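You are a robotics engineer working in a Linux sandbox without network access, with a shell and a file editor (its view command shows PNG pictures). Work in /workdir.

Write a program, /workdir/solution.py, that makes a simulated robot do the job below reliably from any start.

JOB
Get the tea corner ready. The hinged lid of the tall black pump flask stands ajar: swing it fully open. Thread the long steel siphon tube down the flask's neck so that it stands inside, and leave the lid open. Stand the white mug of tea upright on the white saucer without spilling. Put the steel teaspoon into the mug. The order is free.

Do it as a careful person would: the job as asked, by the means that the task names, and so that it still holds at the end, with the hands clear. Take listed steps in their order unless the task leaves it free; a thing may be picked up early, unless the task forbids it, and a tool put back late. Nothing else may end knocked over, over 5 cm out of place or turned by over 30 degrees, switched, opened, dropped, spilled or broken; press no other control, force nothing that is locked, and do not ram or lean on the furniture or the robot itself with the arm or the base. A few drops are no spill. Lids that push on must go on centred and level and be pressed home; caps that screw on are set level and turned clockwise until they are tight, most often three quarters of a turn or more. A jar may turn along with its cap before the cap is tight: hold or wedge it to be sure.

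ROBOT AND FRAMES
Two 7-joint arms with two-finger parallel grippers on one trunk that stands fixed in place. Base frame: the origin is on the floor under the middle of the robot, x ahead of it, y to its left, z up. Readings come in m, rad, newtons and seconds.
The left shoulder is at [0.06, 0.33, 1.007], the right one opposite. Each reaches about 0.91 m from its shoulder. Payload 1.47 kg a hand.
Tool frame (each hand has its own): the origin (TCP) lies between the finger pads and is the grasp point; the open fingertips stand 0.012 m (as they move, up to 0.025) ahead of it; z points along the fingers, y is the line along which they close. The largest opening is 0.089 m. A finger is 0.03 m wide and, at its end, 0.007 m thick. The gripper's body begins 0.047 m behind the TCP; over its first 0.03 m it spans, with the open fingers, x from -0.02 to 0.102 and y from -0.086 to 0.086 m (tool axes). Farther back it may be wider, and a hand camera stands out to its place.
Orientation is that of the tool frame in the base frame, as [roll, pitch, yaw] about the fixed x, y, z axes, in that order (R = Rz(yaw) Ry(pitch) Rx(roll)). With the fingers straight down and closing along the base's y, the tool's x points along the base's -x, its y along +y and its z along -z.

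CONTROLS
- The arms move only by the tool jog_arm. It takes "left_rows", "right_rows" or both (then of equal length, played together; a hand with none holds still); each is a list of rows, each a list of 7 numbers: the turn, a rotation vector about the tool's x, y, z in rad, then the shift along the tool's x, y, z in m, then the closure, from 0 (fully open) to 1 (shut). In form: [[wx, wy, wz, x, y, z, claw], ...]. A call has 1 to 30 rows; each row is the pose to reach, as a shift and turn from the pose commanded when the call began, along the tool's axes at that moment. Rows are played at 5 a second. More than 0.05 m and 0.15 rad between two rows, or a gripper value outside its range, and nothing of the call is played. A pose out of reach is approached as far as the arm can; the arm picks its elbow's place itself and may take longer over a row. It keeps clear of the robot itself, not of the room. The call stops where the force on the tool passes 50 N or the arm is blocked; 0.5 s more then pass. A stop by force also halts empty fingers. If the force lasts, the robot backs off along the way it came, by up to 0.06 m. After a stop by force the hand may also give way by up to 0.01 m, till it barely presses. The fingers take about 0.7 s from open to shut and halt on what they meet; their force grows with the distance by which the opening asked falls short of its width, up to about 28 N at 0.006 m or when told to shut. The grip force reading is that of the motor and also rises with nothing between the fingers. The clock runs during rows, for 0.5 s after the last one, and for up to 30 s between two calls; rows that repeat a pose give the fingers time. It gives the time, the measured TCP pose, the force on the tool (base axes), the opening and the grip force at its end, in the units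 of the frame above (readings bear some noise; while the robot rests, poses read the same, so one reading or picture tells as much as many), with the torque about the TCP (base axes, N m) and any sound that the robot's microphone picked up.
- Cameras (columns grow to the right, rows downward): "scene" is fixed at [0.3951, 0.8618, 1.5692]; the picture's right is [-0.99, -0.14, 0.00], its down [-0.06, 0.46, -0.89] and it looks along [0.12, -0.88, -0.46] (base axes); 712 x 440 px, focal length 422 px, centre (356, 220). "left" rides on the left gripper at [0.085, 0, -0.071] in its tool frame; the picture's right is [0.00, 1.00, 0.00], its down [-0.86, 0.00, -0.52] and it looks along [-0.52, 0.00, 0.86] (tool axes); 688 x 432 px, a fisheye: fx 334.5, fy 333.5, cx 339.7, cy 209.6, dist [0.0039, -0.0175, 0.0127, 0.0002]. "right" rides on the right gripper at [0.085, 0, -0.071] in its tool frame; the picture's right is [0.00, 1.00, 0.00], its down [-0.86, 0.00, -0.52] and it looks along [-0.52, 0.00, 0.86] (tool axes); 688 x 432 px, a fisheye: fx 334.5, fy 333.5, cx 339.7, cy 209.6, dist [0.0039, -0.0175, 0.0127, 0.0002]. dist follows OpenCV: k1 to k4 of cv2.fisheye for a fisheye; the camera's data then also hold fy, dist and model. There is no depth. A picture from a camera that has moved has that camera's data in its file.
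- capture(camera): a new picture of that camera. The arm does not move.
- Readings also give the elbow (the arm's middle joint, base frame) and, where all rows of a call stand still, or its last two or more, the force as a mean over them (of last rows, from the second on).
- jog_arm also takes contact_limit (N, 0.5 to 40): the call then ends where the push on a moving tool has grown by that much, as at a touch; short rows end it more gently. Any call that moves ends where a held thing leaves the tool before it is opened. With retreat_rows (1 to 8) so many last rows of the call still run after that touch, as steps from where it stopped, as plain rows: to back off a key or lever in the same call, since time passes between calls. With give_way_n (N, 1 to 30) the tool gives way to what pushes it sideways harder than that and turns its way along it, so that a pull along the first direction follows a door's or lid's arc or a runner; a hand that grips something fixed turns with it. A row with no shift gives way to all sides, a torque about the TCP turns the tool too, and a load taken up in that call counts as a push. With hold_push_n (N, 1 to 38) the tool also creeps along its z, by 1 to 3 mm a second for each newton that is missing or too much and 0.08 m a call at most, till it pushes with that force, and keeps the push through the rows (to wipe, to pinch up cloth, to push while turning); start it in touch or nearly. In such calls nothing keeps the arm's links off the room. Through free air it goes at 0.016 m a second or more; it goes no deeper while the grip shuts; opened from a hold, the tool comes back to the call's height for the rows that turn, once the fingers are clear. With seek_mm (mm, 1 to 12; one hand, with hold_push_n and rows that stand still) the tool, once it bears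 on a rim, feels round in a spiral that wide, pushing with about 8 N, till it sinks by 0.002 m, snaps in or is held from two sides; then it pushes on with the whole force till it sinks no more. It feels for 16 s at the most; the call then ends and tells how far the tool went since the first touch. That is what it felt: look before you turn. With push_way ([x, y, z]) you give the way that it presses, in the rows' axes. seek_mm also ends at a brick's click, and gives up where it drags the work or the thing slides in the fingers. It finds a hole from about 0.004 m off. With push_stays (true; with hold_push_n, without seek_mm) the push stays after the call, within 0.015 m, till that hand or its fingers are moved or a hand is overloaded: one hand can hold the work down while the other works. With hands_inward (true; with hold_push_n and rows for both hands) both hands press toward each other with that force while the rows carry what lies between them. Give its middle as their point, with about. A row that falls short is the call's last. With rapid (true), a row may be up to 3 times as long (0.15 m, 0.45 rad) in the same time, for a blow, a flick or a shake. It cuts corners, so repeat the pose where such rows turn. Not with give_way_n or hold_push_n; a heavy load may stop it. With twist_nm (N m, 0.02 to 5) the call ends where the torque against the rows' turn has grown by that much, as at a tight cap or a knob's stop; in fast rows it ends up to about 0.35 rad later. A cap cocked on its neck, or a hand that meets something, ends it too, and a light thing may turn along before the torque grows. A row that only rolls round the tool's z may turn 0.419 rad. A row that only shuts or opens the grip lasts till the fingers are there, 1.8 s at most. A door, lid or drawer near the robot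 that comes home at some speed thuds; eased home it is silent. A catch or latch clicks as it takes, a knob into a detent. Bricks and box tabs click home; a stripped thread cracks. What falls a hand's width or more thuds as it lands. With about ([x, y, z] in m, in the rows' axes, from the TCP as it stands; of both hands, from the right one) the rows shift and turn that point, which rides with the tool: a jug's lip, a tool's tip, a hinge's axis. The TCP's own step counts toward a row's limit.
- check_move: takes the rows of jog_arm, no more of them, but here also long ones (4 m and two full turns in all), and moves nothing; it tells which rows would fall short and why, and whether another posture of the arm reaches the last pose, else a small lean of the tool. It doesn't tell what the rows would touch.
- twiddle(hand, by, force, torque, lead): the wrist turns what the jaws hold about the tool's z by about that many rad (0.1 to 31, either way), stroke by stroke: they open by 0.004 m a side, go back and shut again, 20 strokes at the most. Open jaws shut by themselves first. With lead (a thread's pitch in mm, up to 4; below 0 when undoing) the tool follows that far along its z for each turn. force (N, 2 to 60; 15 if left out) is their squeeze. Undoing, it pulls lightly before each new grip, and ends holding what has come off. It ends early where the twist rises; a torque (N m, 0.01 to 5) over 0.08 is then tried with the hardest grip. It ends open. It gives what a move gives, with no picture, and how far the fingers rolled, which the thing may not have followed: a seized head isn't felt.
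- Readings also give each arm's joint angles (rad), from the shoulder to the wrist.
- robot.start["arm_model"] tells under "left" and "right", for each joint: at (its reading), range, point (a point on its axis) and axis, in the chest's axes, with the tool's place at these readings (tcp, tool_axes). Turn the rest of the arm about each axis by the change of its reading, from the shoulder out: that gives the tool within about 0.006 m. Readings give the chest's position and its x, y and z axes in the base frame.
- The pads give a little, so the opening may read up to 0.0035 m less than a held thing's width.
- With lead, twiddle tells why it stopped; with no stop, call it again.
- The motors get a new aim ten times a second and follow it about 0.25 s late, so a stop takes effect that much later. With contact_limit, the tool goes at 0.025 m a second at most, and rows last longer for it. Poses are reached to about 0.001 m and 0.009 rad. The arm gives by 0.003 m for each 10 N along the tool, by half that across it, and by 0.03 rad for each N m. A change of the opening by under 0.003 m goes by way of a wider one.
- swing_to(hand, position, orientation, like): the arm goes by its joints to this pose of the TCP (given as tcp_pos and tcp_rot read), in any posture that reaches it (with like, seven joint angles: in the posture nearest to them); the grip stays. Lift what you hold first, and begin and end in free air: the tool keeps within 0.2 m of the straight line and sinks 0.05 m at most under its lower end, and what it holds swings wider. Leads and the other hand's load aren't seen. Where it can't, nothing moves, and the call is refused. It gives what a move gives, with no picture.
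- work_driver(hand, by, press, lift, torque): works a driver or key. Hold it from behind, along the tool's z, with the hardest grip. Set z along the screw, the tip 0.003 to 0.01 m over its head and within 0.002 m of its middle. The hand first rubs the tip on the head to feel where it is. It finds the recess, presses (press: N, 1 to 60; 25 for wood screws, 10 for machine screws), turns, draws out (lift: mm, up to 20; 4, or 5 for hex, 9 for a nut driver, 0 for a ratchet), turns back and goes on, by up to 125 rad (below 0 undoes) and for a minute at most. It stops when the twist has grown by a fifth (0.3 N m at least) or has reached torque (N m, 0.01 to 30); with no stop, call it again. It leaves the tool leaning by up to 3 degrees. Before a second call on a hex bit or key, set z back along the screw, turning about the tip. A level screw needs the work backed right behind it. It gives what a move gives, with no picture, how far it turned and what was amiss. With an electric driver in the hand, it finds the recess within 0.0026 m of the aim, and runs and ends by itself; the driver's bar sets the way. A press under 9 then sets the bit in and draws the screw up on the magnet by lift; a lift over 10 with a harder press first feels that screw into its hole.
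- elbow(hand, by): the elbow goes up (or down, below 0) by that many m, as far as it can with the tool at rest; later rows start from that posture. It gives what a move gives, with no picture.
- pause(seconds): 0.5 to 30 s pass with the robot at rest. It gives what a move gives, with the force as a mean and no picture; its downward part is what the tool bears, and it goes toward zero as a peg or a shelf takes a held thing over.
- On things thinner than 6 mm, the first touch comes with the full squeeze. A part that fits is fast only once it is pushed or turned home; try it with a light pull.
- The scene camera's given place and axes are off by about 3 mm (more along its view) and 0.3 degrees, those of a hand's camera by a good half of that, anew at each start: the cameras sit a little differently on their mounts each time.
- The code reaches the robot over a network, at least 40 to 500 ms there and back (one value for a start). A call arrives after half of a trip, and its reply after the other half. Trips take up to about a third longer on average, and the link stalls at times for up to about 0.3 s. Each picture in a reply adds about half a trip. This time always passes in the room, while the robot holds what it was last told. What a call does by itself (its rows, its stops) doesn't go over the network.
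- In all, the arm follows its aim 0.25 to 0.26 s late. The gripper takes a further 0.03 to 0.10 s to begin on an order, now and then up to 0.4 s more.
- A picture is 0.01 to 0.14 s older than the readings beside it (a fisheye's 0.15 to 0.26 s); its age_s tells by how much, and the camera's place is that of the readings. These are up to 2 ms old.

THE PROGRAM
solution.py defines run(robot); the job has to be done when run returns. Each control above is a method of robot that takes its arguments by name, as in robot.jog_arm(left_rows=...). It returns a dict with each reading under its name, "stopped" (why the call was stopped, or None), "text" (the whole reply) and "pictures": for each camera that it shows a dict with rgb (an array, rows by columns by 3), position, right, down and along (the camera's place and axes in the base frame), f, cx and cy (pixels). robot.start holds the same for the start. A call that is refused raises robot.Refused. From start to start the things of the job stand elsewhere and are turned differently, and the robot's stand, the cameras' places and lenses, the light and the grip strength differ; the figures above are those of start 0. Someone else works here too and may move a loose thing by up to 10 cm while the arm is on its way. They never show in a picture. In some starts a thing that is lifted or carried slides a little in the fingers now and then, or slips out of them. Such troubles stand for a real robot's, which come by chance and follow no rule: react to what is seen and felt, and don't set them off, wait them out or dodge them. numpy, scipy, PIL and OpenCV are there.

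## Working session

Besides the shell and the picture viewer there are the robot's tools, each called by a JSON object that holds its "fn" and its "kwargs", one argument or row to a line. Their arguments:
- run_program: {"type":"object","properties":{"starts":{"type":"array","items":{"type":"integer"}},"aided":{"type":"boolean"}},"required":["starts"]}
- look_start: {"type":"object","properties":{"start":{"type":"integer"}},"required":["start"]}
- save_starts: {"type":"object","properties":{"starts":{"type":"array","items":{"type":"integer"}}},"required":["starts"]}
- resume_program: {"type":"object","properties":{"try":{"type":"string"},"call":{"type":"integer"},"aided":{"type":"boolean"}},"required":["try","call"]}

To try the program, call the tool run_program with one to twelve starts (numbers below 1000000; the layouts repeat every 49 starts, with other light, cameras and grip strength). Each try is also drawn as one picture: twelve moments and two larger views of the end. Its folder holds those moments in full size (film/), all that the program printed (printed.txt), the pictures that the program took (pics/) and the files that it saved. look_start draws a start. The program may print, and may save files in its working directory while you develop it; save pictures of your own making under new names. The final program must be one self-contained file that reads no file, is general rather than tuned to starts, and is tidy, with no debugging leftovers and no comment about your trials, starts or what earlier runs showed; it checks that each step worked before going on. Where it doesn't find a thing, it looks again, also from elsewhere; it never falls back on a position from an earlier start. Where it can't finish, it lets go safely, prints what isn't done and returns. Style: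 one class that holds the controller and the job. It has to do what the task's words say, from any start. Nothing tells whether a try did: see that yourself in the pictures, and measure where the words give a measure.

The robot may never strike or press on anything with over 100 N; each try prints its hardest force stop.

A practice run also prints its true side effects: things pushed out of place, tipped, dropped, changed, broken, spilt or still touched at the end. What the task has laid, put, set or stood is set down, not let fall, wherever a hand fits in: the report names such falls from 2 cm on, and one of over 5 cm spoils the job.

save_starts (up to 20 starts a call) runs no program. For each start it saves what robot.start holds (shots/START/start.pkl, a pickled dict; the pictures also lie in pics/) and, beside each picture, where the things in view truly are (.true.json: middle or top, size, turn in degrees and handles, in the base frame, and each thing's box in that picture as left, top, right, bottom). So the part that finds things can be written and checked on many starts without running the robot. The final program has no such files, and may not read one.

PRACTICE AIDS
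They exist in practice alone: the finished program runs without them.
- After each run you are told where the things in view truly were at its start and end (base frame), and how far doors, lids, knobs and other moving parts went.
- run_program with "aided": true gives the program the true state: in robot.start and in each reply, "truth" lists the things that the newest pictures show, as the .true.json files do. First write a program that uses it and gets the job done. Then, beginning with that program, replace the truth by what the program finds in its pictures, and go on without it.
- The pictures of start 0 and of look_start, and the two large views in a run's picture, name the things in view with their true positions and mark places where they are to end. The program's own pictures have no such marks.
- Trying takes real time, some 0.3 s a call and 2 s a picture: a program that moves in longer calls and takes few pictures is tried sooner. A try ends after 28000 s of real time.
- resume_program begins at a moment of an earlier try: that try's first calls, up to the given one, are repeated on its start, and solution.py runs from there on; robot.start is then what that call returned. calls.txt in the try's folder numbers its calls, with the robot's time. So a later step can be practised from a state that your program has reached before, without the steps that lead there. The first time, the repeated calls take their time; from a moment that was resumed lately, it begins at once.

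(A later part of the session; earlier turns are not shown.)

```bash
cd /workdir; cat dev/parts/3a_take.py dev/parts/3b_job.py | head -c 29000
```

```text
    # ---------------------------------------------------------------- taking and letting go

    def backing(self, poses, *distances):
        """Ways that lie these distances behind the tool poses."""
        return np.stack([poses @ self.pose(-distance * Z) for distance in distances], -3)

    def take(self, hand, name, way, widths):
        """Feels along the way with an eye on the thing and shuts the fingers; backs out unless they hold such a width."""
        opening, planned, passed = WIDEST * (1 - self.claw[hand]), self.frames[name], []
        try:
            for pose in way[1:]:
                passed.insert(0, self.aim[hand])
                self.check(name, hand)
                if self.ease(hand, [self.follow_shift(name, planned, pose)], 4, step=0.004) > 0.007:
                    raise Trouble(f"something is in the way to the {name}")
            self.set_fingers(hand, 0.0)
            if not widths[0] < self.opening(hand) < widths[1]:
                raise Trouble(f"the fingers missed the {name}")
            self.trail = [self.aim[hand]]
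        except Trouble:
            self.set_fingers(hand, opening)
            self.jog(hand, passed, step=0.015)
            raise

    def hold(self, hand, name, frame, balls):
        """Notes that a thing with this pose now rides in the hand, midway between the fingers."""
        inside = np.linalg.inv(self.aim[hand]) @ frame
        inside[1, 3] = 0
        self.held, self.grip, self.width = name, np.linalg.inv(inside), self.opening(hand)
        self.load[hand] = np.c_[self.carry(inside, balls[:, :3]), balls[:, 3]]
        self.solids.pop(name, None)
        self.lifted.add(name)

    def release(self, hand):
        """Notes that the held thing now rests under the hand; gives its name."""
        name, frame = self.held, self.aim[hand] @ np.linalg.inv(self.grip)
        ahead = frame[:, 2 if name == "siphon" else 0]
        self.note(name, np.array([frame[0, 3], frame[1, 3], np.arctan2(ahead[1], ahead[0])]))
        self.held, self.load[hand] = None, np.zeros((0, 4))
        return name

    def let_go(self, hand, opening, way):
        """Opens the fingers and backs off as in the way's last step, a little higher if the hand catches."""
        self.set_fingers(hand, opening)
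        self.scenes = []
        if self.held:
            self.release(hand)
        away = self.aim[hand] @ np.linalg.inv(way[-2]) @ way[-1]
        if self.ease(hand, [away], 3) > 0.01:
            self.ease(hand, self.shifted([self.aim[hand], away], 0.012 * Z), 3)

    def put_back(self, hand):
        """Carries the held thing back the way it came and sets it down."""
        floor = self.trail[0][2, 3]
        self.jog(hand, [self.aim[hand]] + [pose for pose in self.trail[::-1] if pose[2, 3] > floor + 0.015])
        self.ease(hand, [self.shifted(self.aim[hand], (floor - 0.003 - self.aim[hand][2, 3]) * Z)], 3, step=0.003)
        self.let_go(hand, self.opening(hand) + 0.016, self.backing(self.aim[hand], 0.0, 0.06))

    # ---------------------------------------------------------------- the lid

    def lid_pushes(self, angles, count=5000):
        """Ways in which the shut fingers slip under the lid's beak and carry it over, and their merits."""
        rand = self.rng.uniform
        hinges, fingers, lid = self.hinge(angles), self.finger_balls(0.0), self.build(LID)
        pad = fingers[:, 3] < 0.01
        axes = self.facing(rand(-np.pi, np.pi, count), rand(-0.5, 0.7, count), rand(-np.pi, np.pi, count))
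        axes = self.spin(-self.frames["flask"][:3, 1], rand(0, 1, (count, 1)) * (angles - angles.mean())) @ axes[:, None]
        axes = np.swapaxes(hinges[:, :3, :3], 1, 2) @ axes
        axes = axes[axes[..., 2, 2].min(1) > -0.45]
        slant = np.maximum(-axes[..., 2, 2], 0)
        own = self.pose((0.172, 0, -0.04) - (0.014 + 0.02 * slant[..., None]) * axes[..., 2], axes)
        for _ in range(5):
            own[..., 2, 3] += np.minimum(self.hand_gap(own, fingers[pad], lid[-2:]), 0.04)
        clear = self.hand_gap(own, np.concatenate([HAND_BALLS, fingers[~pad]]), lid).min(1) > 0.005
        own, slant = own[clear], slant[clear].max(1)
        before, after = self.backing(self.shifted(own[:, 0], -0.02 * Z), 0.045, 0.0), self.shifted(own[:, -1:], -0.035 * Z)
        turning = np.linalg.norm(own[:, 0, :3, :3] - own[:, -1, :3, :3], axis=(1, 2))
        return np.concatenate([hinges[0] @ before, hinges @ own, hinges[-1] @ after], 1), 0.2 * turning - 3 * slant ** 2

    def lid_pinches(self, angles):
        """Ways in which the fingers take the lid's beak by its sides, from behind, and turn with it."""
        out, pitch, roll = self.mesh((0.150, 0.160, 0.170), np.radians(np.arange(40, 95, 3)), (0, np.pi))
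        axes = self.facing(0.0, pitch, roll)
        own = self.pose(out[:, None] * X + 0.012 * Z - 0.011 * axes[..., 2], axes)
        own = own[self.hand_gap(own, HAND_BALLS, self.build(LID)) > 0.005]
        hinges = self.hinge(angles)
        ways = [hinges[0] @ self.backing(own, 0.06, 0.03), hinges @ own[:, None], hinges[-1] @ self.backing(own, 0.055)]
        return np.concatenate(ways, 1), np.zeros(len(own))

    def reach_lid(self):
        """Brings a hand to the lid, to swing it all the way or else half of it; gives the hand, its way and its opening."""
        for goal in (LID_OPEN + 0.025, (self.lid + LID_OPEN) / 2):
            for strokes, opening in ((self.lid_pushes, 0.0), (self.lid_pinches, 0.075)):
                ways, merit = strokes(np.linspace(self.lid, goal, 7))
                room = self.hand_gap(ways, self.bare_balls(opening), self.scenery(["lid"])).min(1)
                good = np.flatnonzero((room > 0.01) & (self.spare_reach(ways).min(1) > 0))[:400]
                self.solids["lid"] = self.build(LID, self.hinge(self.lid)) + self.build(LID, self.hinge(goal))
                merit = (merit + np.minimum(room, 0.035) / 0.035)[good]
                with suppress(NoWay):
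                    hand, k = self.approach(ways[good], dict.fromkeys(HANDS, merit), opening, "to the lid")
                    return hand, ways[good[k]], opening, goal
        raise NoWay("no safe way found to the lid")

    def swing_lid(self):
        hand, way, opening, goal = self.reach_lid()
        if opening:
            self.take(hand, "flask", way[:3], (0.02, 0.062))
        else:
            self.confirm("flask")
            if self.ease(hand, way[1:2], 3) > 0.007:
                self.move(hand, way[:1])
                raise Trouble("something is in the way to the lid")
        if self.ease(hand, way[2:-1], 20 if opening else 8) < 0.015:
            self.lid = min(goal, LID_OPEN)
            self.solids["lid"] = self.build(LID, self.hinge(goal))
        self.let_go(hand, opening, way)

    def lid_is_open(self):
        self.find_flask(1)
        return self.lid > LID_OPEN - LID_SLACK

    # ---------------------------------------------------------------- the siphon

    def siphon_grips(self):
        """Tool poses in the siphon's frame, across its flange at several slants and depths, and their merits."""
        slant, roll, short = self.mesh(np.radians([12, 20, 28, 36, 44]), (0, np.pi), (0.004, 0.011))
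        axes = self.facing(0.0, slant, roll)
        return self.pose(0.001 * Z - short[:, None] * axes[..., 2], axes), 100 * (0.011 - short)

    def siphon_picks(self, frame):
        """Clear ways down to the grips on the lying siphon: the ways, their grips and their merits."""
        grips, merit = self.siphon_grips()
        grip, twist = self.mesh(np.arange(len(grips)), (-0.15, 0.0, 0.15))
        ways = self.backing(frame @ self.pose(axes=self.spin(Z, twist)) @ grips[grip], 0.08, 0.03, 0.0)
        balls = self.bare_balls(SIPHON_OPENING)
        room = self.hand_gap(ways, balls, self.scenery(["counter", "siphon", "spoon"])).min(1)
        free = (room > 0.008) & (self.hand_gap(ways[:, -1], balls, self.solids["counter"]) > 0.001)
        on_spoon = self.hand_gap(ways[:, -1], balls, self.solids.get("spoon", [])) < 0.002
        return ways[free], grip[free], (merit[grip] + np.minimum(room, 0.03) / 0.03 - 2 * np.abs(twist) - on_spoon)[free]

    def threaded(self, rise, lean, heading, lift=0.0):
        """Poses of the siphon this far short of its seat, its tube through the neck's middle; a lean of 1 just fits."""
        size = np.linalg.norm(lean, axis=-1) + 1e-9
        most = np.interp(rise, [0.008, 0.016, 0.045, 0.08, 0.11], [0.0, 0.25, 0.30, 0.40, 0.55]) + 5 * lift
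        axes = self.spin(self.bearing(np.arctan2(lean[..., 0], -lean[..., 1])), most * np.minimum(size, 1))
        place = self.carry(self.frames["flask"], (NECK - 0.008) * Z)
        place = place + axes[..., 2] * np.expand_dims(SIPHON_SEAT + 0.008 + rise, -1)
        return self.pose(place + np.expand_dims(lift, -1) * Z, axes @ self.spin(Z, heading))

    def threading_room(self, frames, tools, hands):
        """The least spare room that hand and tube have at the flask, beyond what each part of the scene needs."""
        balls = self.bare_balls(SIPHON_WIDTH + 0.004)
        return np.minimum.reduce([
            self.hand_gap(tools, balls, self.scenery(["flask", "lid", "siphon"])) - 0.010,
            self.hand_gap(tools, balls, self.solids["flask"] + self.solids["lid"]) - 0.003,
            self.hand_gap(frames, SIPHON_BALLS[3:], self.solids["lid"] + self.solids["flask"][1:]) + 0.002,
            0.3 * self.spare_reach(tools, hands)])

    def threadings(self, grips, rise, hands):
        """Tool ways that thread the siphon to this far short of its seat and back away: ways, grips and merits.

        A way is bred from a row of numbers: its grip, its heading, its last lean, its first lean and its turn.
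        """
        rises = np.array([0.1865, 0.1865, 0.145] + [r for r in reversed(RISES) if r >= rise] + [rise])
        lift, part = np.r_[0.058, 0.02, np.zeros(len(rises) - 2)], np.interp(rises, [rise + 0.03, 0.18], [0, 1])

        def end_room(rows):
            frames = self.threaded(rise, rows[:, 2:4], rows[:, 1])
            tools = frames @ grips[rows[:, 0].astype(int)]
            return np.minimum(self.threading_room(frames, tools, hands), self.threading_room(frames, away(tools), hands))

        def lay_out(rows):
            lean = rows[:, None, 2:4] + part[:, None] * (rows[:, None, 4:6] - rows[:, None, 2:4])
            frames = self.threaded(rises, lean, rows[:, 1:2] + part * np.clip(rows[:, 6:], -0.6, 0.6), lift)
            ways = frames @ grips[rows[:, :1].astype(int)]
            ways[:, -1] = away(ways[:, -1])
            room = self.threading_room(frames, ways, hands)
            merit = (np.minimum(room[:, :-4].min(1), 0.015) / 0.015 + np.minimum(room[:, -4:].min(1), 0.006) / 0.012
                     - np.arccos(np.minimum(frames[:, [1, -1], 2, 2], 1)) @ (0.7, 1.0))
            return ways, merit + 500 * np.minimum(room.min(1), 0), room.min(1) > 0

        def away(tools):
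            return self.shifted(tools @ self.pose(-0.045 * Z), 0.008 * Z)

        rand = self.rng.uniform
        rows = np.c_[self.rng.integers(len(grips), size=3000), rand(-np.pi, np.pi, 3000), rand(-0.8, 0.8, (3000, 5))]
        rows = rows[np.argsort(-np.minimum(end_room(rows), 0), kind="stable")[:150 + 5 * len(grips)]]
        rows, room = self.climb(lambda rows: np.minimum(end_room(rows), 0.001), rows, (0, .15, .5, .5, 0, 0, 0), 6, 4)
        rows = rows[room > -0.0005]
        if len(rows):
            rows = self.climb(lambda rows: lay_out(rows)[1], rows, (0, .04, .15, .15, .7, .7, .3), 7, 2 + 100 // len(rows))[0]
        ways, merit, free = lay_out(rows)
        return ways[free], rows[free, 0].astype(int), merit[free]

    def pick_siphon(self, may_shift):
        """Takes the siphon by its head, in a grip with which it can be lowered far; gives the hand."""
        self.find("siphon")
        grips, balls = self.siphon_grips()[0], self.bare_balls(SIPHON_OPENING)
        ways, grip, merit = self.siphon_picks(self.frames["siphon"])
        reach = {hand: self.prospects(hand, ways, balls) for hand in HANDS}
        worth = {hand: np.full(len(grips), -np.inf) for hand in HANDS}
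        for rise, cost in RISES.items():
            threadings, used, value = self.threadings(grips, rise, HANDS)
            for hand in HANDS:
                value_here = value + self.prospects(hand, threadings, self.bare_balls(SIPHON_WIDTH)) - cost
                np.maximum.at(worth[hand], used, value_here)
            best = max(np.max(worth[hand][grip] + merit + reach[hand], initial=-np.inf) for hand in HANDS)
            if best > 5.7 - cost:
                break
        if may_shift and best < max(values.max() for values in worth.values()) + 0.5:
            with suppress(NoWay):
                self.shift_siphon()
            return self.pick_siphon(False)
        hand, k = self.approach(ways, {hand: worth[hand][grip] + merit for hand in HANDS}, SIPHON_OPENING, "to the siphon")
        self.take(hand, "siphon", ways[k], (0.038, 0.052))
        self.hold(hand, "siphon", self.frames["siphon"], SIPHON_BALLS)
        self.move(hand, [self.shifted(self.aim[hand], 0.02 * Z), self.shifted(ways[k, 0], 0.01 * Z)], step=0.012)
        return hand

    def siphon_moves(self):
        """The best low paths that bring the lying siphon to where a hand can get at its head, and their merits."""
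        siphon, rand, count, part = self.frames["siphon"], self.rng.uniform, 600, np.linspace(0, 1, 7)
        middle, turns = self.carry(siphon, -0.05 * Z), rand(-1, 1, count) * rand(0, np.pi, count)
        shifts = np.c_[self.corner[:2] + rand((0.05, 0.1), (0.3, 0.6), (count, 2)) - middle[:2], np.zeros(count)]
        paths = self.pose(middle + shifts[:, None] * part[:, None], self.spin(Z, turns[:, None] * part))
        paths = paths @ self.pose(-middle) @ siphon
        gaps = self.hand_gap(paths, SIPHON_BALLS, self.scenery(["counter", "siphon", "spoon"]))
        free = (gaps[:, 1:].min(1) > np.minimum(gaps[:, 0], 0.005)) & (gaps[:, -1] > 0.02)
        free &= self.hand_gap(paths[:, -1], SIPHON_BALLS, self.solids.get("spoon", [])) > 0.01
        free &= self.carry(paths[:, -1], SIPHON_BALLS[:, :3])[..., 0].min(1) > self.corner[0] + 0.05
        merit = (np.array([np.sum(self.siphon_picks(path[-1])[2]) for path in paths[free]]) / 40 - paths[free, -1, 1, 2]
                 - 3 * np.linalg.norm(shifts[free], axis=1) - 0.2 * np.abs(turns[free]))
        best = np.argsort(-merit)[:16]
        return paths[free][best], merit[best]

    def shift_siphon(self):
        """Takes the siphon by its tube and lays it where a hand can get at its head."""
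        along, slant, lean, roll, depth = self.mesh(np.linspace(0.05, 0.19, 6), np.linspace(-0.9, 0.9, 7), (-0.3, 0, 0.3),
                                                    (0, np.pi), (0.004, 0.007, 0.011))
        axes = self.spin(Z, lean) @ self.facing(0.0, slant, roll)
        short = self.fingertip(0.028) - (depth - 0.015 * np.abs(np.sin(slant))) / np.cos(slant)
        grips, balls = self.pose(-along[:, None] * Z - short[:, None] * axes[..., 2], axes), self.bare_balls(0.028)
        clear = self.hand_gap(self.frames["siphon"] @ grips, balls, self.solids["counter"]) > 0.001
        paths, merit = self.siphon_moves()
        merit = (merit[:, None] - (6 * along + np.abs(slant) + np.abs(lean) - 100 * depth)[clear]).ravel()
        tools = (paths[:, None] @ grips[clear, None]).reshape(-1, *paths.shape[1:])
        ways = np.concatenate([self.backing(tools[:, 0], 0.08, 0.03, 0.0), self.shifted(tools, 0.02 * Z),
                               self.backing(tools[:, -1], 0.0, 0.07)], 1)
        room = self.hand_gap(ways, balls, self.scenery(["counter", "siphon", "spoon"])).min(1)
        merit += np.minimum(room, 0.03) / 0.03
        good = np.array([k for k in np.argsort(-merit) if room[k] > 0.006][:300], int)
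        hand, k = self.approach(ways[good], dict.fromkeys(HANDS, merit[good]), 0.028, "to shift the siphon")
        way = ways[good[k]]
        self.take(hand, "siphon", way[:3], (0.003, 0.012))
        self.hold(hand, "siphon", self.frames["siphon"], SIPHON_BALLS)
        self.move(hand, way[3:-2], step=0.012, turn=0.06)
        self.ease(hand, way[-2:-1], 3, step=0.004)
        self.let_go(hand, 0.028, way)

    def reach_neck(self, hand):
        """Brings the siphon's tip over the neck; gives the tool's way down."""
        for rise in RISES:
            ways, _, merit = self.threadings(self.grip[None], rise, [hand])
            merit -= [0.5 * self.apart(self.aim[hand], way[0])[1] for way in ways]
            with suppress(NoWay):
                return ways[self.bring(hand, ways, merit, "to the neck", self.bare_balls(SIPHON_WIDTH))]
        raise NoWay("no safe way found into the flask's neck")

    def siphon_has_slid(self, hand):
        """Looks from the side, with the other hand, at how the siphon sits in the fingers, and notes a change."""
        tool, inside, tube = self.aim[hand], np.linalg.inv(self.grip), np.linspace(-0.04 * Z, -0.205 * Z, 24)
        points, across = self.carry(tool @ inside, tube), np.cross(Y, inside[:3, 2])
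        edgewise = points.mean(0) + np.outer((-1, 1), tool[:3, :3] @ across)
        view = self.look(points, [], (0.27, 0.65), (-0.2, 0.5), [*edgewise] * 2)
        self.rest(self.other(hand))
        slide, turn = self.mesh(np.linspace(-0.014, 0.014, 29), np.linspace(-0.5, 0.5, 201))
        frames = tool @ self.pose(slide[:, None] * across, self.spin(Y, turn)) @ inside
        likeness = self.rod_match(view, self.carry(frames, tube), 0.004) - 5 * np.abs(slide) - 0.3 * np.abs(turn)
        best = np.argmax(likeness)
        self.gauged = slide[best], turn[best], likeness[best], self.carry(frames[best], -0.092 * Z)
        if likeness[best] < 0.4 or np.linalg.norm(self.carry(frames[best], tube[-1]) - points[-1]) < 0.007:
            return False
        self.hold(hand, "siphon", frames[best], SIPHON_BALLS)
        return True

    def thread_siphon(self):
        hand = self.pick_siphon(True)
        self.watch()
        for _ in range(3):
            way = self.reach_neck(hand)
            self.confirm("flask")
            if self.ease(hand, way[1:-1], 3) < 0.06:
                return self.let_go(hand, SIPHON_WIDTH + 0.008, way)
            self.move(hand, [pose for pose in way[-2::-1] if pose[2, 3] > self.aim[hand][2, 3]] + [way[0]], step=0.015)
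            if not self.siphon_has_slid(hand):
                break
        raise Trouble("the tube did not go down the neck")

    def neck_is_covered(self):
        """Whether the siphon's black head hides the bright steel of the neck, from one of two sides."""
        neck, places = self.carry(self.frames["flask"], NECK * Z), []
        disc = neck + np.concatenate([self.ring(radius, 0, 48) for radius in (.004, .01, .015, .019, .022)])
        for _ in range(2):
            view = self.look(disc[::12] + 0.012 * Z, ["siphon"], (0.18, 0.3), (0.7, 1.3), places)
            shades = self.sample(view.shade, self.project(view, disc[(disc - neck) @ (neck - view.position) > 0]))
            if np.percentile(shades, 97) < np.median(view.shade[view.free > 0]) - 0.1:
                return True
            places.append(view.position)
        return False

    def siphon_is_in(self):
        self.find_flask(2)
        if "siphon" not in self.lifted or not self.neck_is_covered():
            return False
        self.solids["siphon"] = [self.post(0, 0, 0.035, NECK, NECK + 0.05, self.frames["flask"])]
        return True

    # ---------------------------------------------------------------- the mug

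    def mug_carries(self, mug, grips, height):
        """Tool ways that carry the upright mug straight to above the saucer, for several turns of it."""
        turns = np.array([0, 0.4, -0.4, 0.8, -0.8, 1.3, -1.3, 2.0, -2.0])
        heading = np.arctan2(mug[1, 0], mug[0, 0])
        start, end = np.r_[mug[:2, 3], COUNTER + height], np.r_[self.places["saucer"][:2], COUNTER + height]
        places, part = np.linspace(start, end, 6), np.linspace(0, 1, 6)
        frames = self.pose(places, self.spin(Z, heading + turns[:, None] * part))
        frames = np.concatenate([frames, self.shifted(frames[:, -1:], (SAUCER_FLOOR - height) * Z)], 1)
        free = self.hand_gap(frames, MUG_BALLS, self.scenery(["counter", "mug", "saucer"])).min(1) > 0.003
        ways = frames[free, None] @ grips[:, None]
        ways = np.concatenate([ways, self.backing(ways[:, :, -1], 0.07)], 2)
        return ways, np.broadcast_to(-0.3 * np.abs(turns[free, None]), ways.shape[:2])

    def pick_mug(self):
        """Takes the mug from above, across its body; gives the hand."""
        heading, pitch, roll = self.mesh(np.arange(24) * np.pi / 12, np.radians([88, 72, 56]), (0, np.pi))
        axes = self.facing(heading, pitch, roll)
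        grips = self.pose((MUG_HEIGHT - 0.036 + 0.05 * np.cos(pitch) ** 2)[:, None] * Z, axes)
        reaches, balls = self.backing(self.frames["mug"] @ grips, 0.09, 0.045, 0.0), self.bare_balls(WIDEST)
        free = (self.hand_gap(reaches, balls, self.solids["mug"]).min(1) > 0.003) & (np.abs(np.sin(heading)) < 0.8)
        carries, merit = self.mug_carries(self.frames["mug"], grips[free], MUG_CARRY)
        merit = (merit + pitch[free] - 0.7 * np.abs(np.sin(heading[free]))).ravel()
        ways = np.concatenate([np.broadcast_to(reaches[free], carries.shape[:2] + (3, 4, 4)), carries], 2)
        ways = ways.reshape(-1, *ways.shape[2:])
        room = self.hand_gap(ways, balls, self.scenery(["mug"])).min(1)
        merit = merit + np.minimum(room, 0.03) / 0.03
        good = np.array([k for k in np.argsort(-merit) if room[k] > 0.008][:300], int)
        hand, k = self.approach(ways[good], dict.fromkeys(HANDS, merit[good]), WIDEST, "to the mug")
        self.take(hand, "mug", ways[good[k], :3], (0.066, 0.083))
        self.hold(hand, "mug", self.frames["mug"], MUG_BALLS)
        return hand

    def mug_way(self, hand, height):
        """The best way to carry the held mug low and level to the saucer, set it down and back away."""
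        for extra in (0.0, 0.02, 0.06):
            ways, merit = self.mug_carries(self.aim[hand] @ np.linalg.inv(self.grip), self.grip[None], height + extra)
            ways, merit, balls = ways[:, 0], merit[:, 0], self.bare_balls(WIDEST)
            along, good = self.follow(hand, np.tile(self.joints(hand), (len(ways), 1)), ways)
            worth, safe = self.rate(hand, along, balls)
            good &= safe & (self.hand_gap(ways, balls, self.scenery()).min(1) > 0.005)
            if good.any():
                return ways[np.argmax(np.where(good, worth + merit, -np.inf))]
        raise NoWay("no safe way found to the saucer")

    def carry_mug(self, hand, poses):
        """Carries the mug a short stretch at a time; tells whether it still hangs in the hand at the end."""
        way = self.trace([self.aim[hand], *poses], 0.008, 0.05)
        for stretch in np.array_split(way, (len(way) + 2) // 3):
            self.move(hand, stretch)
            if self.now[hand + "_ft_force"][2] > -MUG_PULL:
                return False
        return True

    def place_mug(self):
        hand, height = self.pick_mug(), MUG_CARRY
        for _ in range(4):
            way, saucer = self.mug_way(hand, height), self.frames["saucer"][:3, 3]
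            if self.carry_mug(hand, way[:-2]):
                self.check("saucer", hand)
                shift = self.frames["saucer"][:3, 3] - saucer
                if np.linalg.norm(shift) < 0.015:
                    if self.ease(hand, self.shifted(way[-3:-1], [shift, shift - 0.012 * Z]), 3, step=0.003) < 0.001:
                        break
                    return self.let_go(hand, WIDEST, way)
            elif np.linalg.norm((self.aim[hand][:3, 3] - saucer)[:2]) > SAUCER_RADIUS + MUG_RADIUS + 0.005:
                self.let_go(hand, WIDEST, way)
                raise Trouble("the mug slid down onto the counter")
            else:
                height, self.trail = height + 0.025, list(self.shifted(self.trail, 0.025 * Z))
        raise Trouble("the mug did not come down on the saucer")

    def mug_is_placed(self):
        self.find("saucer")
        self.find("mug", 2)
        return np.linalg.norm(self.places["mug"][:2] - self.places["saucer"][:2]) < 0.014

    # ---------------------------------------------------------------- the spoon

    def spoon_grips(self):
        """Tool poses in the spoon's frame, across its handle with the fingertips on the counter, and their merits."""
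        along, slant, roll = self.mesh((-0.046, -0.034), (-0.4, -0.2, 0, 0.2, 0.4, 0.6), (0, np.pi))
        axes = self.facing(0.0, np.pi / 2 - slant, roll)
        tips = np.c_[along + 0.008 * np.sign(slant), 0 * slant, 0.015 * np.abs(np.sin(slant))]
        return self.pose(tips - self.fingertip(0.01) * axes[..., 2], axes), -3 * np.abs(slant)

    def spoon_dips(self, grips):
        """Tool ways that raise the spoon over bare counter, stand it in the mug and back away: ways, grips and merits."""
        rand, count, mug = self.rng.uniform, 1200, self.frames["mug"][:3, 3]
        grip, heading, twist = self.rng.integers(len(grips), size=count), rand(-np.pi, np.pi, count), rand(-1, 1, count)
        short, aside = self.rng.choice((0.0, 0.006, 0.012), count), 0.15 * self.bearing(rand(-1.7, 0.0, count))
        out, up, lean = np.array([(0.004, 0.045, 0.3), *[(0.004, MUG_HEIGHT + 0.03, 0.3)] * 2, (0.002, MUG_HEIGHT, 0.3),
                                  (0.006, 0.045, 0.36), (0.012, 0.009, 0.42)]).T
        tips = mug + self.bearing(heading)[:, None] * out[:, None] + Z * (up + short[:, None])[..., None]
        tips[:, :2] += aside[:, None]
        axes = self.spin(Z, heading)[:, None] @ self.spin(Y, np.pi / 2 - lean) @ self.spin(X, twist)[:, None]
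        frames = self.pose(tips, axes) @ self.pose((-SPOON_LENGTH / 2, 0, -0.008))
        ways = frames @ grips[grip, None]
        ways = np.concatenate([ways, self.shifted(self.backing(ways[:, -1], 0.05), 0.015 * Z)], 1)
        free = self.hand_gap(ways, self.bare_balls(0.025), self.scenery(["spoon"])).min(1) > 0.002
        free &= self.hand_gap(frames[:, 0], SPOON_BALLS, self.scenery(["spoon"])) > 0.015
        free = np.flatnonzero(free & (self.spare_reach(ways).min(1) > 0))[:250]
        detour = np.linalg.norm(tips[:, 0, :2] - self.places["spoon"][:2], axis=1)
        return ways[free], grip[free], (-0.4 * np.abs(twist) - 80 * short - 5 * detour)[free]

    def pick_spoon(self):
        """Takes the spoon by its handle and lifts it; gives the hand."""
        balls, (grips, grip_merit) = self.bare_balls(SPOON_OPENING), self.spoon_grips()
        grip, skew = self.mesh(np.arange(len(grips)), (0.0, 0.25, -0.25, 0.5, -0.5))
        pivots = grips[grip] @ self.pose(self.fingertip(0.01) * Z)
        pivots[:, :3, :3] = np.eye(3)
        frames = self.frames["spoon"] @ pivots @ self.pose(axes=self.spin(Z, skew)) @ np.linalg.inv(pivots)
        ways = np.stack([self.shifted(self.backing(frames @ grips[grip], back)[:, 0], up * Z)
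                         for back, up in ((0.055, 0.02), (0, 0.02), (0, -0.003))], 1)
        others = self.scenery(["counter", "spoon"])
        room = self.hand_gap(ways, balls, others).min(1)
        free = (room > 0.003) & ((self.hand_gap(frames, SPOON_BALLS, others) > 0) | (skew == 0))
        merit = np.where(free, np.minimum(room, 0.015) / 0.015 + grip_merit[grip] - 2 * np.abs(skew), -np.inf)
        dips, used, value = self.spoon_dips(grips)
        worth = {hand: np.full(len(grips), -np.inf) for hand in HANDS}
        for hand in HANDS:
            np.maximum.at(worth[hand], used, value + self.prospects(hand, dips, balls))
        hand, k = self.approach(ways, {hand: worth[hand][grip] + merit for hand in HANDS}, SPOON_OPENING, "to the spoon")
        self.take(hand, "spoon", ways[k], (0.0012, 0.02))
        self.hold(hand, "spoon", self.aim[hand] @ np.linalg.inv(grips[grip[k]]), SPOON_BALLS)
        self.move(hand, [self.shifted(self.aim[hand], 0.025 * Z)], step=0.012)
        return hand

    def place_spoon(self):
        self.find("mug")
        self.find("spoon")
        hand = self.pick_spoon()
        self.watch()
        ways, _, merit = self.spoon_dips(self.grip[None])
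        way = ways[self.bring(hand, ways, merit, "to the mug")]
        self.confirm("mug")
        self.move(hand, way[1:3], step=0.02)
        if self.ease(hand, way[3:-1], 2.5) > 0.03:
            raise Trouble("the spoon did not go into the mug")
        self.let_go(hand, 0.025, way)

    def tea_hidden(self, view):
        """The part of the dark pool of tea that something lighter hides."""
        mouth = self.outline(view, [self.post(0, 0, 0.03, MUG_HEIGHT, MUG_HEIGHT, self.frames["mug"])])
        blue = view.rgb[..., 2]
        tea = np.uint8(blue < 0.45 * np.percentile(blue[cv2.dilate(mouth, np.ones((15, 15))) > 0], 80)) * mouth
        if tea.sum() < 200:
            raise Trouble("the tea cannot be made out")
        pool = cv2.
```

```bash
cd /workdir; sed -n '/def tea_hidden/,$p' dev/parts/3b_job.py; cat dev/parts/2a_sight.py dev/parts/2b_things.py
```

```text
    def tea_hidden(self, view):
        """The part of the dark pool of tea that something lighter hides."""
        mouth = self.outline(view, [self.post(0, 0, 0.03, MUG_HEIGHT, MUG_HEIGHT, self.frames["mug"])])
        blue = view.rgb[..., 2]
        tea = np.uint8(blue < 0.45 * np.percentile(blue[cv2.dilate(mouth, np.ones((15, 15))) > 0], 80)) * mouth
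        if tea.sum() < 200:
            raise Trouble("the tea cannot be made out")
        pool = cv2.fillConvexPoly(np.zeros_like(tea), cv2.convexHull(cv2.findNonZero(tea)), 1)
        return 1 - cv2.mean(tea, cv2.erode(pool, np.ones((5, 5))))[0]

    def spoon_is_in(self):
        if "spoon" not in self.lifted:
            return False
        self.solids["spoon"] = [self.post(0, 0, 0.06, MUG_HEIGHT, 0.145, self.frames["mug"])]
        self.find("mug")
        rim = self.carry(self.frames["mug"], self.ring(MUG_RADIUS, MUG_HEIGHT, 8))
        return 0.02 < self.tea_hidden(self.look(rim, ["mug", "spoon"], (0.2, 0.27), (1.3, np.pi / 2))) < 0.26

    # ---------------------------------------------------------------- the job

    def survey(self):
        """Looks over the counter, so that the hands know what to keep clear of."""
        plans = [self.look_over(spot) for spot in SPOTS[:2]]
        for name in HIDERS:
            row, likeness = self.search(name, plans)
            if likeness > LIKELY:
                self.note(name, row)
        if "mug" not in self.places:
            self.find("mug")
        del self.solids["unseen"]

    def attempt(self, is_done, act):
        """Acts until a step is seen to be done, a few times at most; tells whether it is."""
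        troubles = []
        for tries_left in range(6, -1, -1):
            try:
                if is_done():
                    return True
                if tries_left:
                    act()
            except (Trouble, self.robot.Refused) as trouble:
                print(f"Trouble: {trouble}.")
                for hand in HANDS:
                    if len(self.load[hand]):
                        with suppress(Trouble):
                            self.put_back(hand)
                troubles.append(type(trouble))
                if troubles.count(Lost) == 2 or troubles.count(NoWay) == 3:
                    break
        return False

    def work(self):
        views = [self.read_picture(picture) for picture in self.now["pictures"].values()]
        self.find_room(views)
        self.note_flask(self.search_flask(views, views)[0])
        self.attempt(lambda: "unseen" not in self.solids, self.survey)
        lid = "the flask's lid is not fully open", self.lid_is_open, self.swing_lid
        siphon = "the siphon is not seen in the flask", self.siphon_is_in, self.thread_siphon
        mug = "the mug is not seen on the saucer", self.mug_is_placed, self.place_mug
        spoon = "the spoon is not seen in the mug", self.spoon_is_in, self.place_spoon
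        done = {lack: self.attempt(is_done, act) for lack, is_done, act in (lid, siphon, mug, spoon, mug, lid)}
        for hand in HANDS:
            self.attempt(lambda: self.resting[hand], lambda: self.rest(hand))
        undone = [lack for lack in done if not done[lack]]
        print("Not done: " + "; ".join(undone) + "." if undone else "The tea corner is ready.")


def run(robot):
    TeaCorner(robot).work()

    # ---------------------------------------------------------------- pictures

    @staticmethod
    def project(view, points):
        """Pixels of points in the base frame; those behind the camera fall outside the picture."""
        x, y, z = np.moveaxis((np.asarray(points, float) - view.position) @ view.axes.T, -1, 0)
        if view.dist is None:
            scale = 1 / np.maximum(z, 1e-3)
        else:
            off = np.sqrt(x * x + y * y) + 1e-9
            angle = np.minimum(np.arctan2(off, z), 1.5)
            scale = angle * np.polyval(np.r_[view.dist[::-1], 1], angle ** 2) / off
        return np.stack([view.cx + view.f * scale * x, view.cy + view.fy * scale * y], -1)

    @staticmethod
    def sample(image, pixels):
        """The image's values at these pixels, zero outside it."""
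        flat = pixels.reshape(-1, 2)
        rows = np.zeros((len(flat) // 1024 + 1, 1024, 2), np.float32)
        rows.reshape(-1, 2)[:len(flat)] = np.clip(flat, -9, 9999)
        values = cv2.remap(image, rows, None, cv2.INTER_LINEAR).reshape((-1,) + image.shape[2:])
        return values[:len(flat)].reshape(pixels.shape[:-1] + image.shape[2:])

    @staticmethod
    def blur(image, sigma):
        return cv2.GaussianBlur(image, (0, 0), sigma)

    @classmethod
    def slopes(cls, shade, sigma):
        shade = cls.blur(shade, sigma)
        return cv2.Sobel(shade, -1, 1, 0, scale=0.125), cv2.Sobel(shade, -1, 0, 1, scale=0.125)

    def cover(self, view, centres, radii):
        """The pixels that these balls cover."""
        mask = np.zeros(view.shade.shape, np.uint8)
        turn = np.arange(16)[:, None] * np.pi / 8
        for centre, radius in zip(centres, radii):
            ray = centre - view.position
            distance = np.linalg.norm(ray)
            if ray @ view.axes[2] > 0.3 * distance and distance > 1.2 * radius:
                side = self.unit(np.cross(ray, view.axes[0]))
                rim = np.cos(turn) * side + np.sin(turn) * np.cross(ray / distance, side)
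                outline = self.project(view, centre + rim * radius * distance / np.sqrt(distance ** 2 - radius ** 2))
                cv2.fillConvexPoly(mask, np.round(outline).astype(np.int32), 1)
        return mask > 0

    def read_picture(self, picture):
        """A picture with its camera, its measures of edge and speckle, and the pixels that the robot leaves free."""
        rgb = picture["rgb"].astype(np.float32)
        view = SimpleNamespace(
            rgb=rgb, shade=np.log(rgb.mean(2) + 10), position=np.array(picture["position"]),
            axes=np.array([picture["right"], picture["down"], picture["along"]]), f=picture["f"],
            fy=picture.get("fy", picture["f"]), cx=picture["cx"], cy=picture["cy"],
            dist=np.array(picture["dist"]) if picture.get("model") == "fisheye" else None)
        gx, gy = self.slopes(view.shade, 0.8)
        view.slope = np.dstack([gx, gy])
        xx, yy, xy = (self.blur(part, 2.5) for part in (gx * gx, gy * gy, gx * gy))
        weakest = np.maximum((xx + yy) / 2 - np.hypot((xx - yy) / 2, xy), 0)
        view.speckle = weakest / (weakest + 0.012 ** 2)
        rows, columns = np.indices(view.shade.shape)
        hidden = (view.dist is not None) & (np.hypot(columns - view.cx, rows - view.cy) > 1.0 * view.f)
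        for hand in HANDS:
            hidden = hidden | self.cover(view, *self.limb(hand))
        view.free = cv2.erode(np.uint8(~hidden), np.ones((5, 5), np.uint8), borderValue=0).astype(np.float32)
        return view

    def capture(self, camera):
        return self.read_picture(self.robot.capture(camera=camera)["pictures"][camera])

    def look(self, points, own, distance, slope, avoid=()):
        """Takes a picture of these points with an empty hand's camera, if possible not from toward the places to avoid."""
        rand, count, target = self.rng.uniform, 4000, np.mean(points, 0)
        hands = [hand for hand in HANDS if not len(self.load[hand])]
        axes = self.facing(rand(-np.pi, np.pi, count), rand(*slope, count), rand(-np.pi, np.pi, count))
        places = target - axes[..., 2] * rand(*distance, (count, 1))
        poses = self.pose(places, axes @ self.spin(Y, CAMERA_SQUINT)) @ self.pose(-CAMERA_AT)
        free = self.hand_gap(poses, self.bare_balls(WIDEST), self.scenery()) > 0.04
        free &= self.spare_reach(poses, hands) > 0.02
        poses, places, axes = poses[free], places[free], axes[free]
        rays = points - places[:, None]
        x, y, z = np.moveaxis(rays @ axes, -1, 0)
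        lines = points[:, None] - rays[:, :, None] * np.linspace(0.15, 0.9, 12)[:, None]
        clear = self.gap(self.scenery([*own, "counter"]), lines, np.full(12, 0.01)) > 0
        for hand in set(HANDS) - set(hands):
            clear &= self.ball_gap(lines.reshape(-1, 12, 3), np.full(12, 0.01), *self.limb(hand, False)).reshape(clear.shape) > 0
        merit = 5 * np.mean(clear & (np.abs(x) < 0.42 * z) & (np.abs(y) < z), 1)
        for place in avoid:
            merit += 2 * np.minimum(np.linalg.norm(axes[..., 2] - self.unit(target - place), axis=1), 0.9)
        best = np.argsort(-merit)[:120]
        return self.capture(self.approach(poses[best, None], dict.fromkeys(hands, merit[best]), WIDEST, "to look")[0])

    @classmethod
    def grid(cls, xs, ys, z=0.0):
        return np.stack(np.broadcast_arrays(xs[None, :], ys[:, None], z), -1)

    def rod_match(self, view, points, radius):
        """How well the view shows both edges of a rod along each row of points: 1 at best, 0 by chance."""
        side = radius * self.unit(np.cross(points[:, -1:] - points[:, :1], points - view.position))
        pixels = self.project(view, np.stack([points - side, points + side]))
        slope = self.sample(view.slope, pixels)
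        power, across = (slope ** 2).sum(-1), (slope * self.unit(pixels[1] - pixels[0])).sum(-1) ** 2
        return ((2 * across - power) / (power + 0.015 ** 2)).min(0).mean(-1)

    # ---------------------------------------------------------------- finding the kitchen

    def find_room(self, views):
        """Places the kitchen where its granite shows speckle and the wall, sink and cupboards next to it do not."""
        points, signs = [], []
        for start, end, inward, outward in GRANITE_BORDERS:
            for point in np.linspace(start, end, 14):
                for way, sign in ((inward, 1), (outward, -1)):
                    points += [point + np.multiply(way, depth) for depth in (0.004, 0.010, 0.018, 0.028, 0.045)]
                    signs += [sign] * 5
        points, signs = np.array(points), np.array(signs)
        best = np.array([0.35, -0.60, 0.0])
        for reach, step in ((0.45, 0.0125), (0.02, 0.002)):
            span = np.arange(-reach, reach + step / 2, step)
            corners = best + self.grid(span[np.abs(span) < 0.25], span).reshape(-1, 3)
            score = 0
            for view in views:
                sharp = np.clip(0.5 / np.linalg.norm(best + points - view.position, axis=1), 0, 1)
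                pixels = self.project(view, corners[:, None] + points)
                score = score + self.sample((view.speckle - 0.5) * view.free, pixels) @ (signs * sharp)
            best = corners[np.argmax(score)]
        self.corner = best + (0.004, -0.003, 0)
        self.solids = {name: self.build(shape, self.pose(self.corner)) for name, shape in ROOM.items()}

    # ---------------------------------------------------------------- finding things on the counter

    def from_above(self, view):
        """The view as seen straight down from its place, with measures of how each spot differs from granite."""
        origin, height = self.corner + (-0.2, -0.12, COUNTER), view.position[2] - COUNTER
        pixels = self.project(view, origin + self.grid(np.arange(720) * PIXEL, np.arange(960) * PIXEL))
        rgb, free = np.log(self.sample(self.blur(view.rgb, 0.6), pixels) + 10), self.sample(view.free, pixels)
        cx, cy = (view.position - origin)[:2] / PIXEL
        plan = SimpleNamespace(position=view.position, axes=np.array([X, Y, -Z]), f=height / PIXEL, fy=height / PIXEL,
                               cx=cx, cy=cy, dist=None, free=cv2.erode(free, np.ones((3, 3))))
        plan.detail = np.linalg.norm(np.gradient(pixels, axis=0), axis=-1).astype(np.float32)
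        plan.detail = np.minimum(plan.detail, np.linalg.norm(np.gradient(pixels, axis=1), axis=-1).astype(np.float32))
        granite = np.zeros(free.shape, bool)
        granite[100:700, 165:520] = free[100:700, 165:520] > 0.9
        granite &= plan.detail >= np.median(plan.detail[granite]) if granite.any() else False
        if granite.sum() < 2000:
            granite[:], plan.free[:] = True, 0
        shade = rgb.mean(2)
        gx, gy = self.slopes(shade, 0.7)
        power = gx * gx + gy * gy
        usual = np.median(power[granite]) + 1e-6
        shade, (blue, green) = shade - np.median(shade[granite]), self.off_colour(rgb, granite, plan.free)
        plan.fields = {"edge": np.dstack([gy * gy - gx * gx, -2 * gx * gy]) / (power + 2 * usual)[..., None],
                       "plain": 1 - 2 * power / (power + usual), "light": np.clip(shade / 0.35, -1, 1),
                       "dark": np.clip(-shade / 0.7, -1, 1), "green": np.clip(green / 3, -1, 1),
                       "odd": 0.8 - 8 / (8 + blue * blue + green * green)}
        return plan

    def off_colour(self, rgb, granite, free):
        """How much bluer and greener than granite of the same shade each spot is, in units of the usual scatter."""
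        parts = rgb @ np.float32([(1 / 3, -1, -0.5), (1 / 3, 0, 1), (1 / 3, 1, -0.5)]) * free[..., None]
        parts = (self.blur(parts, 0.8) - self.blur(parts, 12) / (self.blur(free, 12)[..., None] + 1e-3)) * free[..., None]
        shade, tints = parts[..., :1], parts[..., 1:]
        flecks = np.abs(shade[granite, 0]) >= np.median(np.abs(shade[granite]))
        tints = tints - shade * np.median(tints[granite][flecks] / (shade[granite][flecks] + 1e-9), 0)
        return np.moveaxis(tints / (1.5 * np.median(np.abs(tints[granite]), 0) + 1e-4), -1, 0)

    def outline(self, view, solids):
        """The pixels that these solids cover."""
        mask, turn = np.zeros(view.free.shape, np.uint8), self.bearing(np.arange(16) * np.pi / 8)
        for frame, half, middle in solids:
            rim = np.array(self.mesh((-1, 1), (-1, 1), (0,))).T * half if middle is None else turn * (half[0] + middle)
            corners = self.carry(frame, np.r_[rim - half[-1] * Z, rim + half[-1] * Z])
            corners[:, 2] = np.minimum(corners[:, 2], view.position[2] - 0.02)
            cv2.fillConvexPoly(mask, cv2.convexHull(np.round(self.project(view, corners)).astype(np.int32)), 1)
        return mask

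    def weigh(self, plan, name, smear=0.0):
        """A plan's measures, weighted by how well this thing would be seen at each spot."""
        hidden = [solid for other in HIDERS.get(name, ()) for solid in self.solids.get(other, [])]
        weight = plan.free * np.minimum(plan.detail, 1) * (1 - cv2.dilate(self.outline(plan, hidden), np.ones((7, 7))))
        fields = {kind: (field.T * weight.T).T.copy() for kind, field in plan.fields.items()} | {"seen": weight}
        if smear:
            fields = {kind: self.blur(field, smear / PIXEL) for kind, field in fields.items()}
        return plan, fields

    def match(self, seen, frames, marks):
        """How well the weighed plans bear out a thing's marks at each of these poses."""
        frames, total = np.float32(frames), np.zeros(len(frames))
        turns = frames[:, :3, :3].transpose(1, 0, 2)
        for kind, rows in marks.items():
            rows = np.float32(rows)
            places, (tx, ty, tz) = turns @ rows[:, :3].T + frames[:, :3, 3].T[..., None], turns @ rows[:, 3:6].T
            for plan, fields in seen:
                x, y, z = places - np.float32(plan.position)[:, None, None]
                if kind == "edge":
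                    nx, ny, nz = ty * z - tz * y, tz * x - tx * z, tx * y - ty * x
                    out = rows[:, 6] / np.sqrt(nx * nx + ny * ny + nz * nz + 1e-8)
                    x, y, z = x + out * nx, y + out * ny, z + out * nz
                scale = np.float32(plan.f) / np.maximum(-z, 1e-3)
                values = self.sample(fields[kind], np.stack([x * scale + float(plan.cx), y * scale + float(plan.cy)], -1))
                if kind == "edge":
                    values = ((values[..., 0] * (ny * ny - nx * nx) - 2 * values[..., 1] * nx * ny)
                              / (nx * nx + ny * ny + 0.02 * z * z))
                total += values @ rows[:, 7]
        return total

    @classmethod
    def marks(cls, *strokes):
        """A thing's marks, by kind, from strokes: (kind, weight, points along it, distance of a tube's outline)."""
        marks = {}
        for kind, weight, points, *sides in strokes:
            points = np.array(points, float)
            along = cls.unit(np.gradient(points, axis=0)) if kind == "edge" else 0 * points
            for side in (-sides[0], sides[0]) if sides else (0,):
                rest = np.tile([side, weight / len(points) / (1 + len(sides))], (len(points), 1))
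                marks[kind] = np.r_[marks.get(kind, np.zeros((0, 8))), np.c_[points, along, rest]]
        spots = marks["edge"][::4, :7]
        return marks | {"seen": np.c_[spots, np.full(len(spots), -CHANCE / len(spots))]}

    @classmethod
    def ring(cls, radius, z, count):
        return cls.bearing((np.arange(count) + 0.5) * 2 * np.pi / count) * radius + z * Z

    def look_of(self, name):
        """What a thing looks like, in its own frame."""
        ring, line = self.ring, np.linspace
        if name == "saucer":
            return self.marks(("edge", 1.2, ring(.0805, .0195, 48)), ("plain", 0.25, ring(.07, .018, 16)),
                              ("light", 0.15, ring(.073, .019, 16)), ("light", -0.2, ring(.087, .019, 16)))
        if name == "mug":
            return self.marks(("edge", 0.47, ring(.038, .088, 40)), ("edge", 0.3, ring(.0345, .088, 24)),
                              ("light", 0.06, ring(.0365, .089, 20)), ("odd", 0.18, ring(.0365, .089, 20)),
                              ("edge", 0.55, MUG_HANDLE, .006), ("edge", -0.16, MUG_HANDLE, .013), ("dark", -0.07, MUG_HANDLE),
                              ("edge", 0.17, ring(.037, .004, 20)), ("edge", 0.18, ring(.034, .048, 16)),
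                              ("dark", 0.09, ring(.026, .045, 10)), ("odd", 0.07, ring(.015, .045, 6)))
        if name == "spoon":
            along = line(-.066, .018, 16)
            handle = np.c_[along, 0 * along, np.interp(along, (-.068, -.045, 0, .02), (.001, .002, .01, .012))]
            bowl = {size: ring(size * np.array([.022, .014, 0]), .008, 16) + .047 * X for size in (.85, 1, 1.25, 1.6, 2.3)}
            near, far = (np.r_[handle[::2] + off * Y, handle[::2] - off * Y] for off in (.006, .011))
            return self.marks(("edge", 0.18, handle[:8], .0038), ("edge", 0.25, handle[8:], .0025), ("edge", 0.45, bowl[1]),
                              ("edge", -0.15, handle[::2]), ("edge", -0.1, line(-.11 * X, -.078 * X, 6), .003),
                              ("light", 0.14, handle), ("dark", 0.22, near), ("dark", 0.1, bowl[1.25]),
                              ("odd", 0.24, handle), ("odd", 0.19, bowl[.85]), ("odd", -0.39, far), ("odd", -0.26, bowl[1.6]),
                              ("odd", -0.18, bowl[2.3]), ("green", -0.31, far), ("plain", -0.12, far))
        tube = line(-.04 * Z, -.206 * Z, 20)
        return self.marks(("edge", 0.58, tube, .004), ("edge", -0.26, tube[::2], .011), ("odd", 0.16, tube),
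                          ("odd", -0.32, np.r_[tube[::2] + .014 * Y, tube[::2] - .014 * Y]),
                          ("edge", 0.13, ring(.0235, .005, 16)), ("edge", 0.17, ring(.0235, -.011, 16)),
                          ("edge", 0.1, ring(.0235, -.016, 16)), ("edge", 0.17, line(-.004 * Z, .004 * Z, 3), .0235),
                          ("dark", 0.16, ring(.016, .002, 8)), ("odd", 0.08, ring(.016, .002, 8)),
                          ("odd", -0.18, ring(.04, 0, 12)), ("edge", -0.1, line(-.01 * Z, .01 * Z, 3), .004),
                          ("edge", -0.13, line(-.216 * Z, -.245 * Z, 5), .004), ("edge", -0.08, line(.04 * Z, .07 * Z, 5), .004))

    def standing(self, name, rows):
        """Poses of a thing that rests on the counter, or of the mug on the saucer, from rows of x, y and heading."""
        places = np.c_[rows[:, :2], np.full(len(rows), COUNTER)]
        if name == "mug" and "saucer" in self.places:
            places[np.linalg.norm(rows[:, :2] - self.places["saucer"][:2], axis=1) < 0.1, 2] += SAUCER_FLOOR
        frames = self.pose(places, self.spin(Z, rows[:, 2]))
        return frames @ self.pose(*SIPHON_LYING) if name == "siphon" else frames

    def search(self, name, plans, known=None):
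        """The best place for a thing, as x, y and heading, and how like the thing it looks there (about 1 at best).

        With a known place, only its surroundings are searched and it has the benefit of the doubt.
        """
        marks, count = self.look_of(name), {"saucer": 1, "mug": 12}.get(name, 60)
        blurred, sharp = ([self.weigh(plan, name, smear) for plan in plans] for smear in (0.002, 0.0))

        def score(rows):
            favour = 0 if known is None else 0.15 * np.exp(-(((rows - known) / (0.01, 0.01, 0.15)) ** 2).sum(1))
            return self.match(sharp, self.standing(name, rows), marks) + favour

        places = self.grid(np.arange(0.0, 0.5, 0.005), np.arange(0.0, 0.76, 0.005)).reshape(-1, 3) + self.corner
        if known is not None:
            places = places[np.linalg.norm(places[:, :2] - known[:2], axis=1) < 0.125]
        rows = np.c_[np.repeat(places[:, :2], count, 0), np.tile(np.arange(count) * 2 * np.pi / count, len(places))]
        for every, keep in ((3, 20000), (1, 1500)):
            few = {kind: part[::every] * np.r_[np.ones(7), len(part) / len(part[::every])] for kind, part in marks.items()}
            scores = np.concatenate([self.match(blurred, self.standing(name, part), few)
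                                     for part in np.array_split(rows, len(rows) // 4000 + 1)])
            rows = rows[np.argsort(-scores)[:keep]]
        rows = rows[np.sort(np.unique(np.round(rows / (0.015, 0.015, 0.3)), axis=0, return_index=True)[1])[:40]]
        rows = rows if known is None else np.r_[rows, [known] * 4]
        rows, values = self.climb(score, rows, (0.003, 0.003, 3.0 / count if count > 1 else 0.0), 12, 16)
        self.rivals = rows, values
        frame = self.standing(name, rows[:1])
        chance = self.match(sharp, frame, {"seen": marks["seen"]})[0]
        return rows[0], (self.match(sharp, frame, marks)[0] - chance) / max(-chance / CHANCE, 0.7)

    def in_sight(self, name, plan):
        """How much of a thing a plan would show at its noted place."""
        return -self.match([self.weigh(plan, name)], self.frames[name][None], {"seen": self.look_of(name)["seen"]})[0] / CHANCE
```

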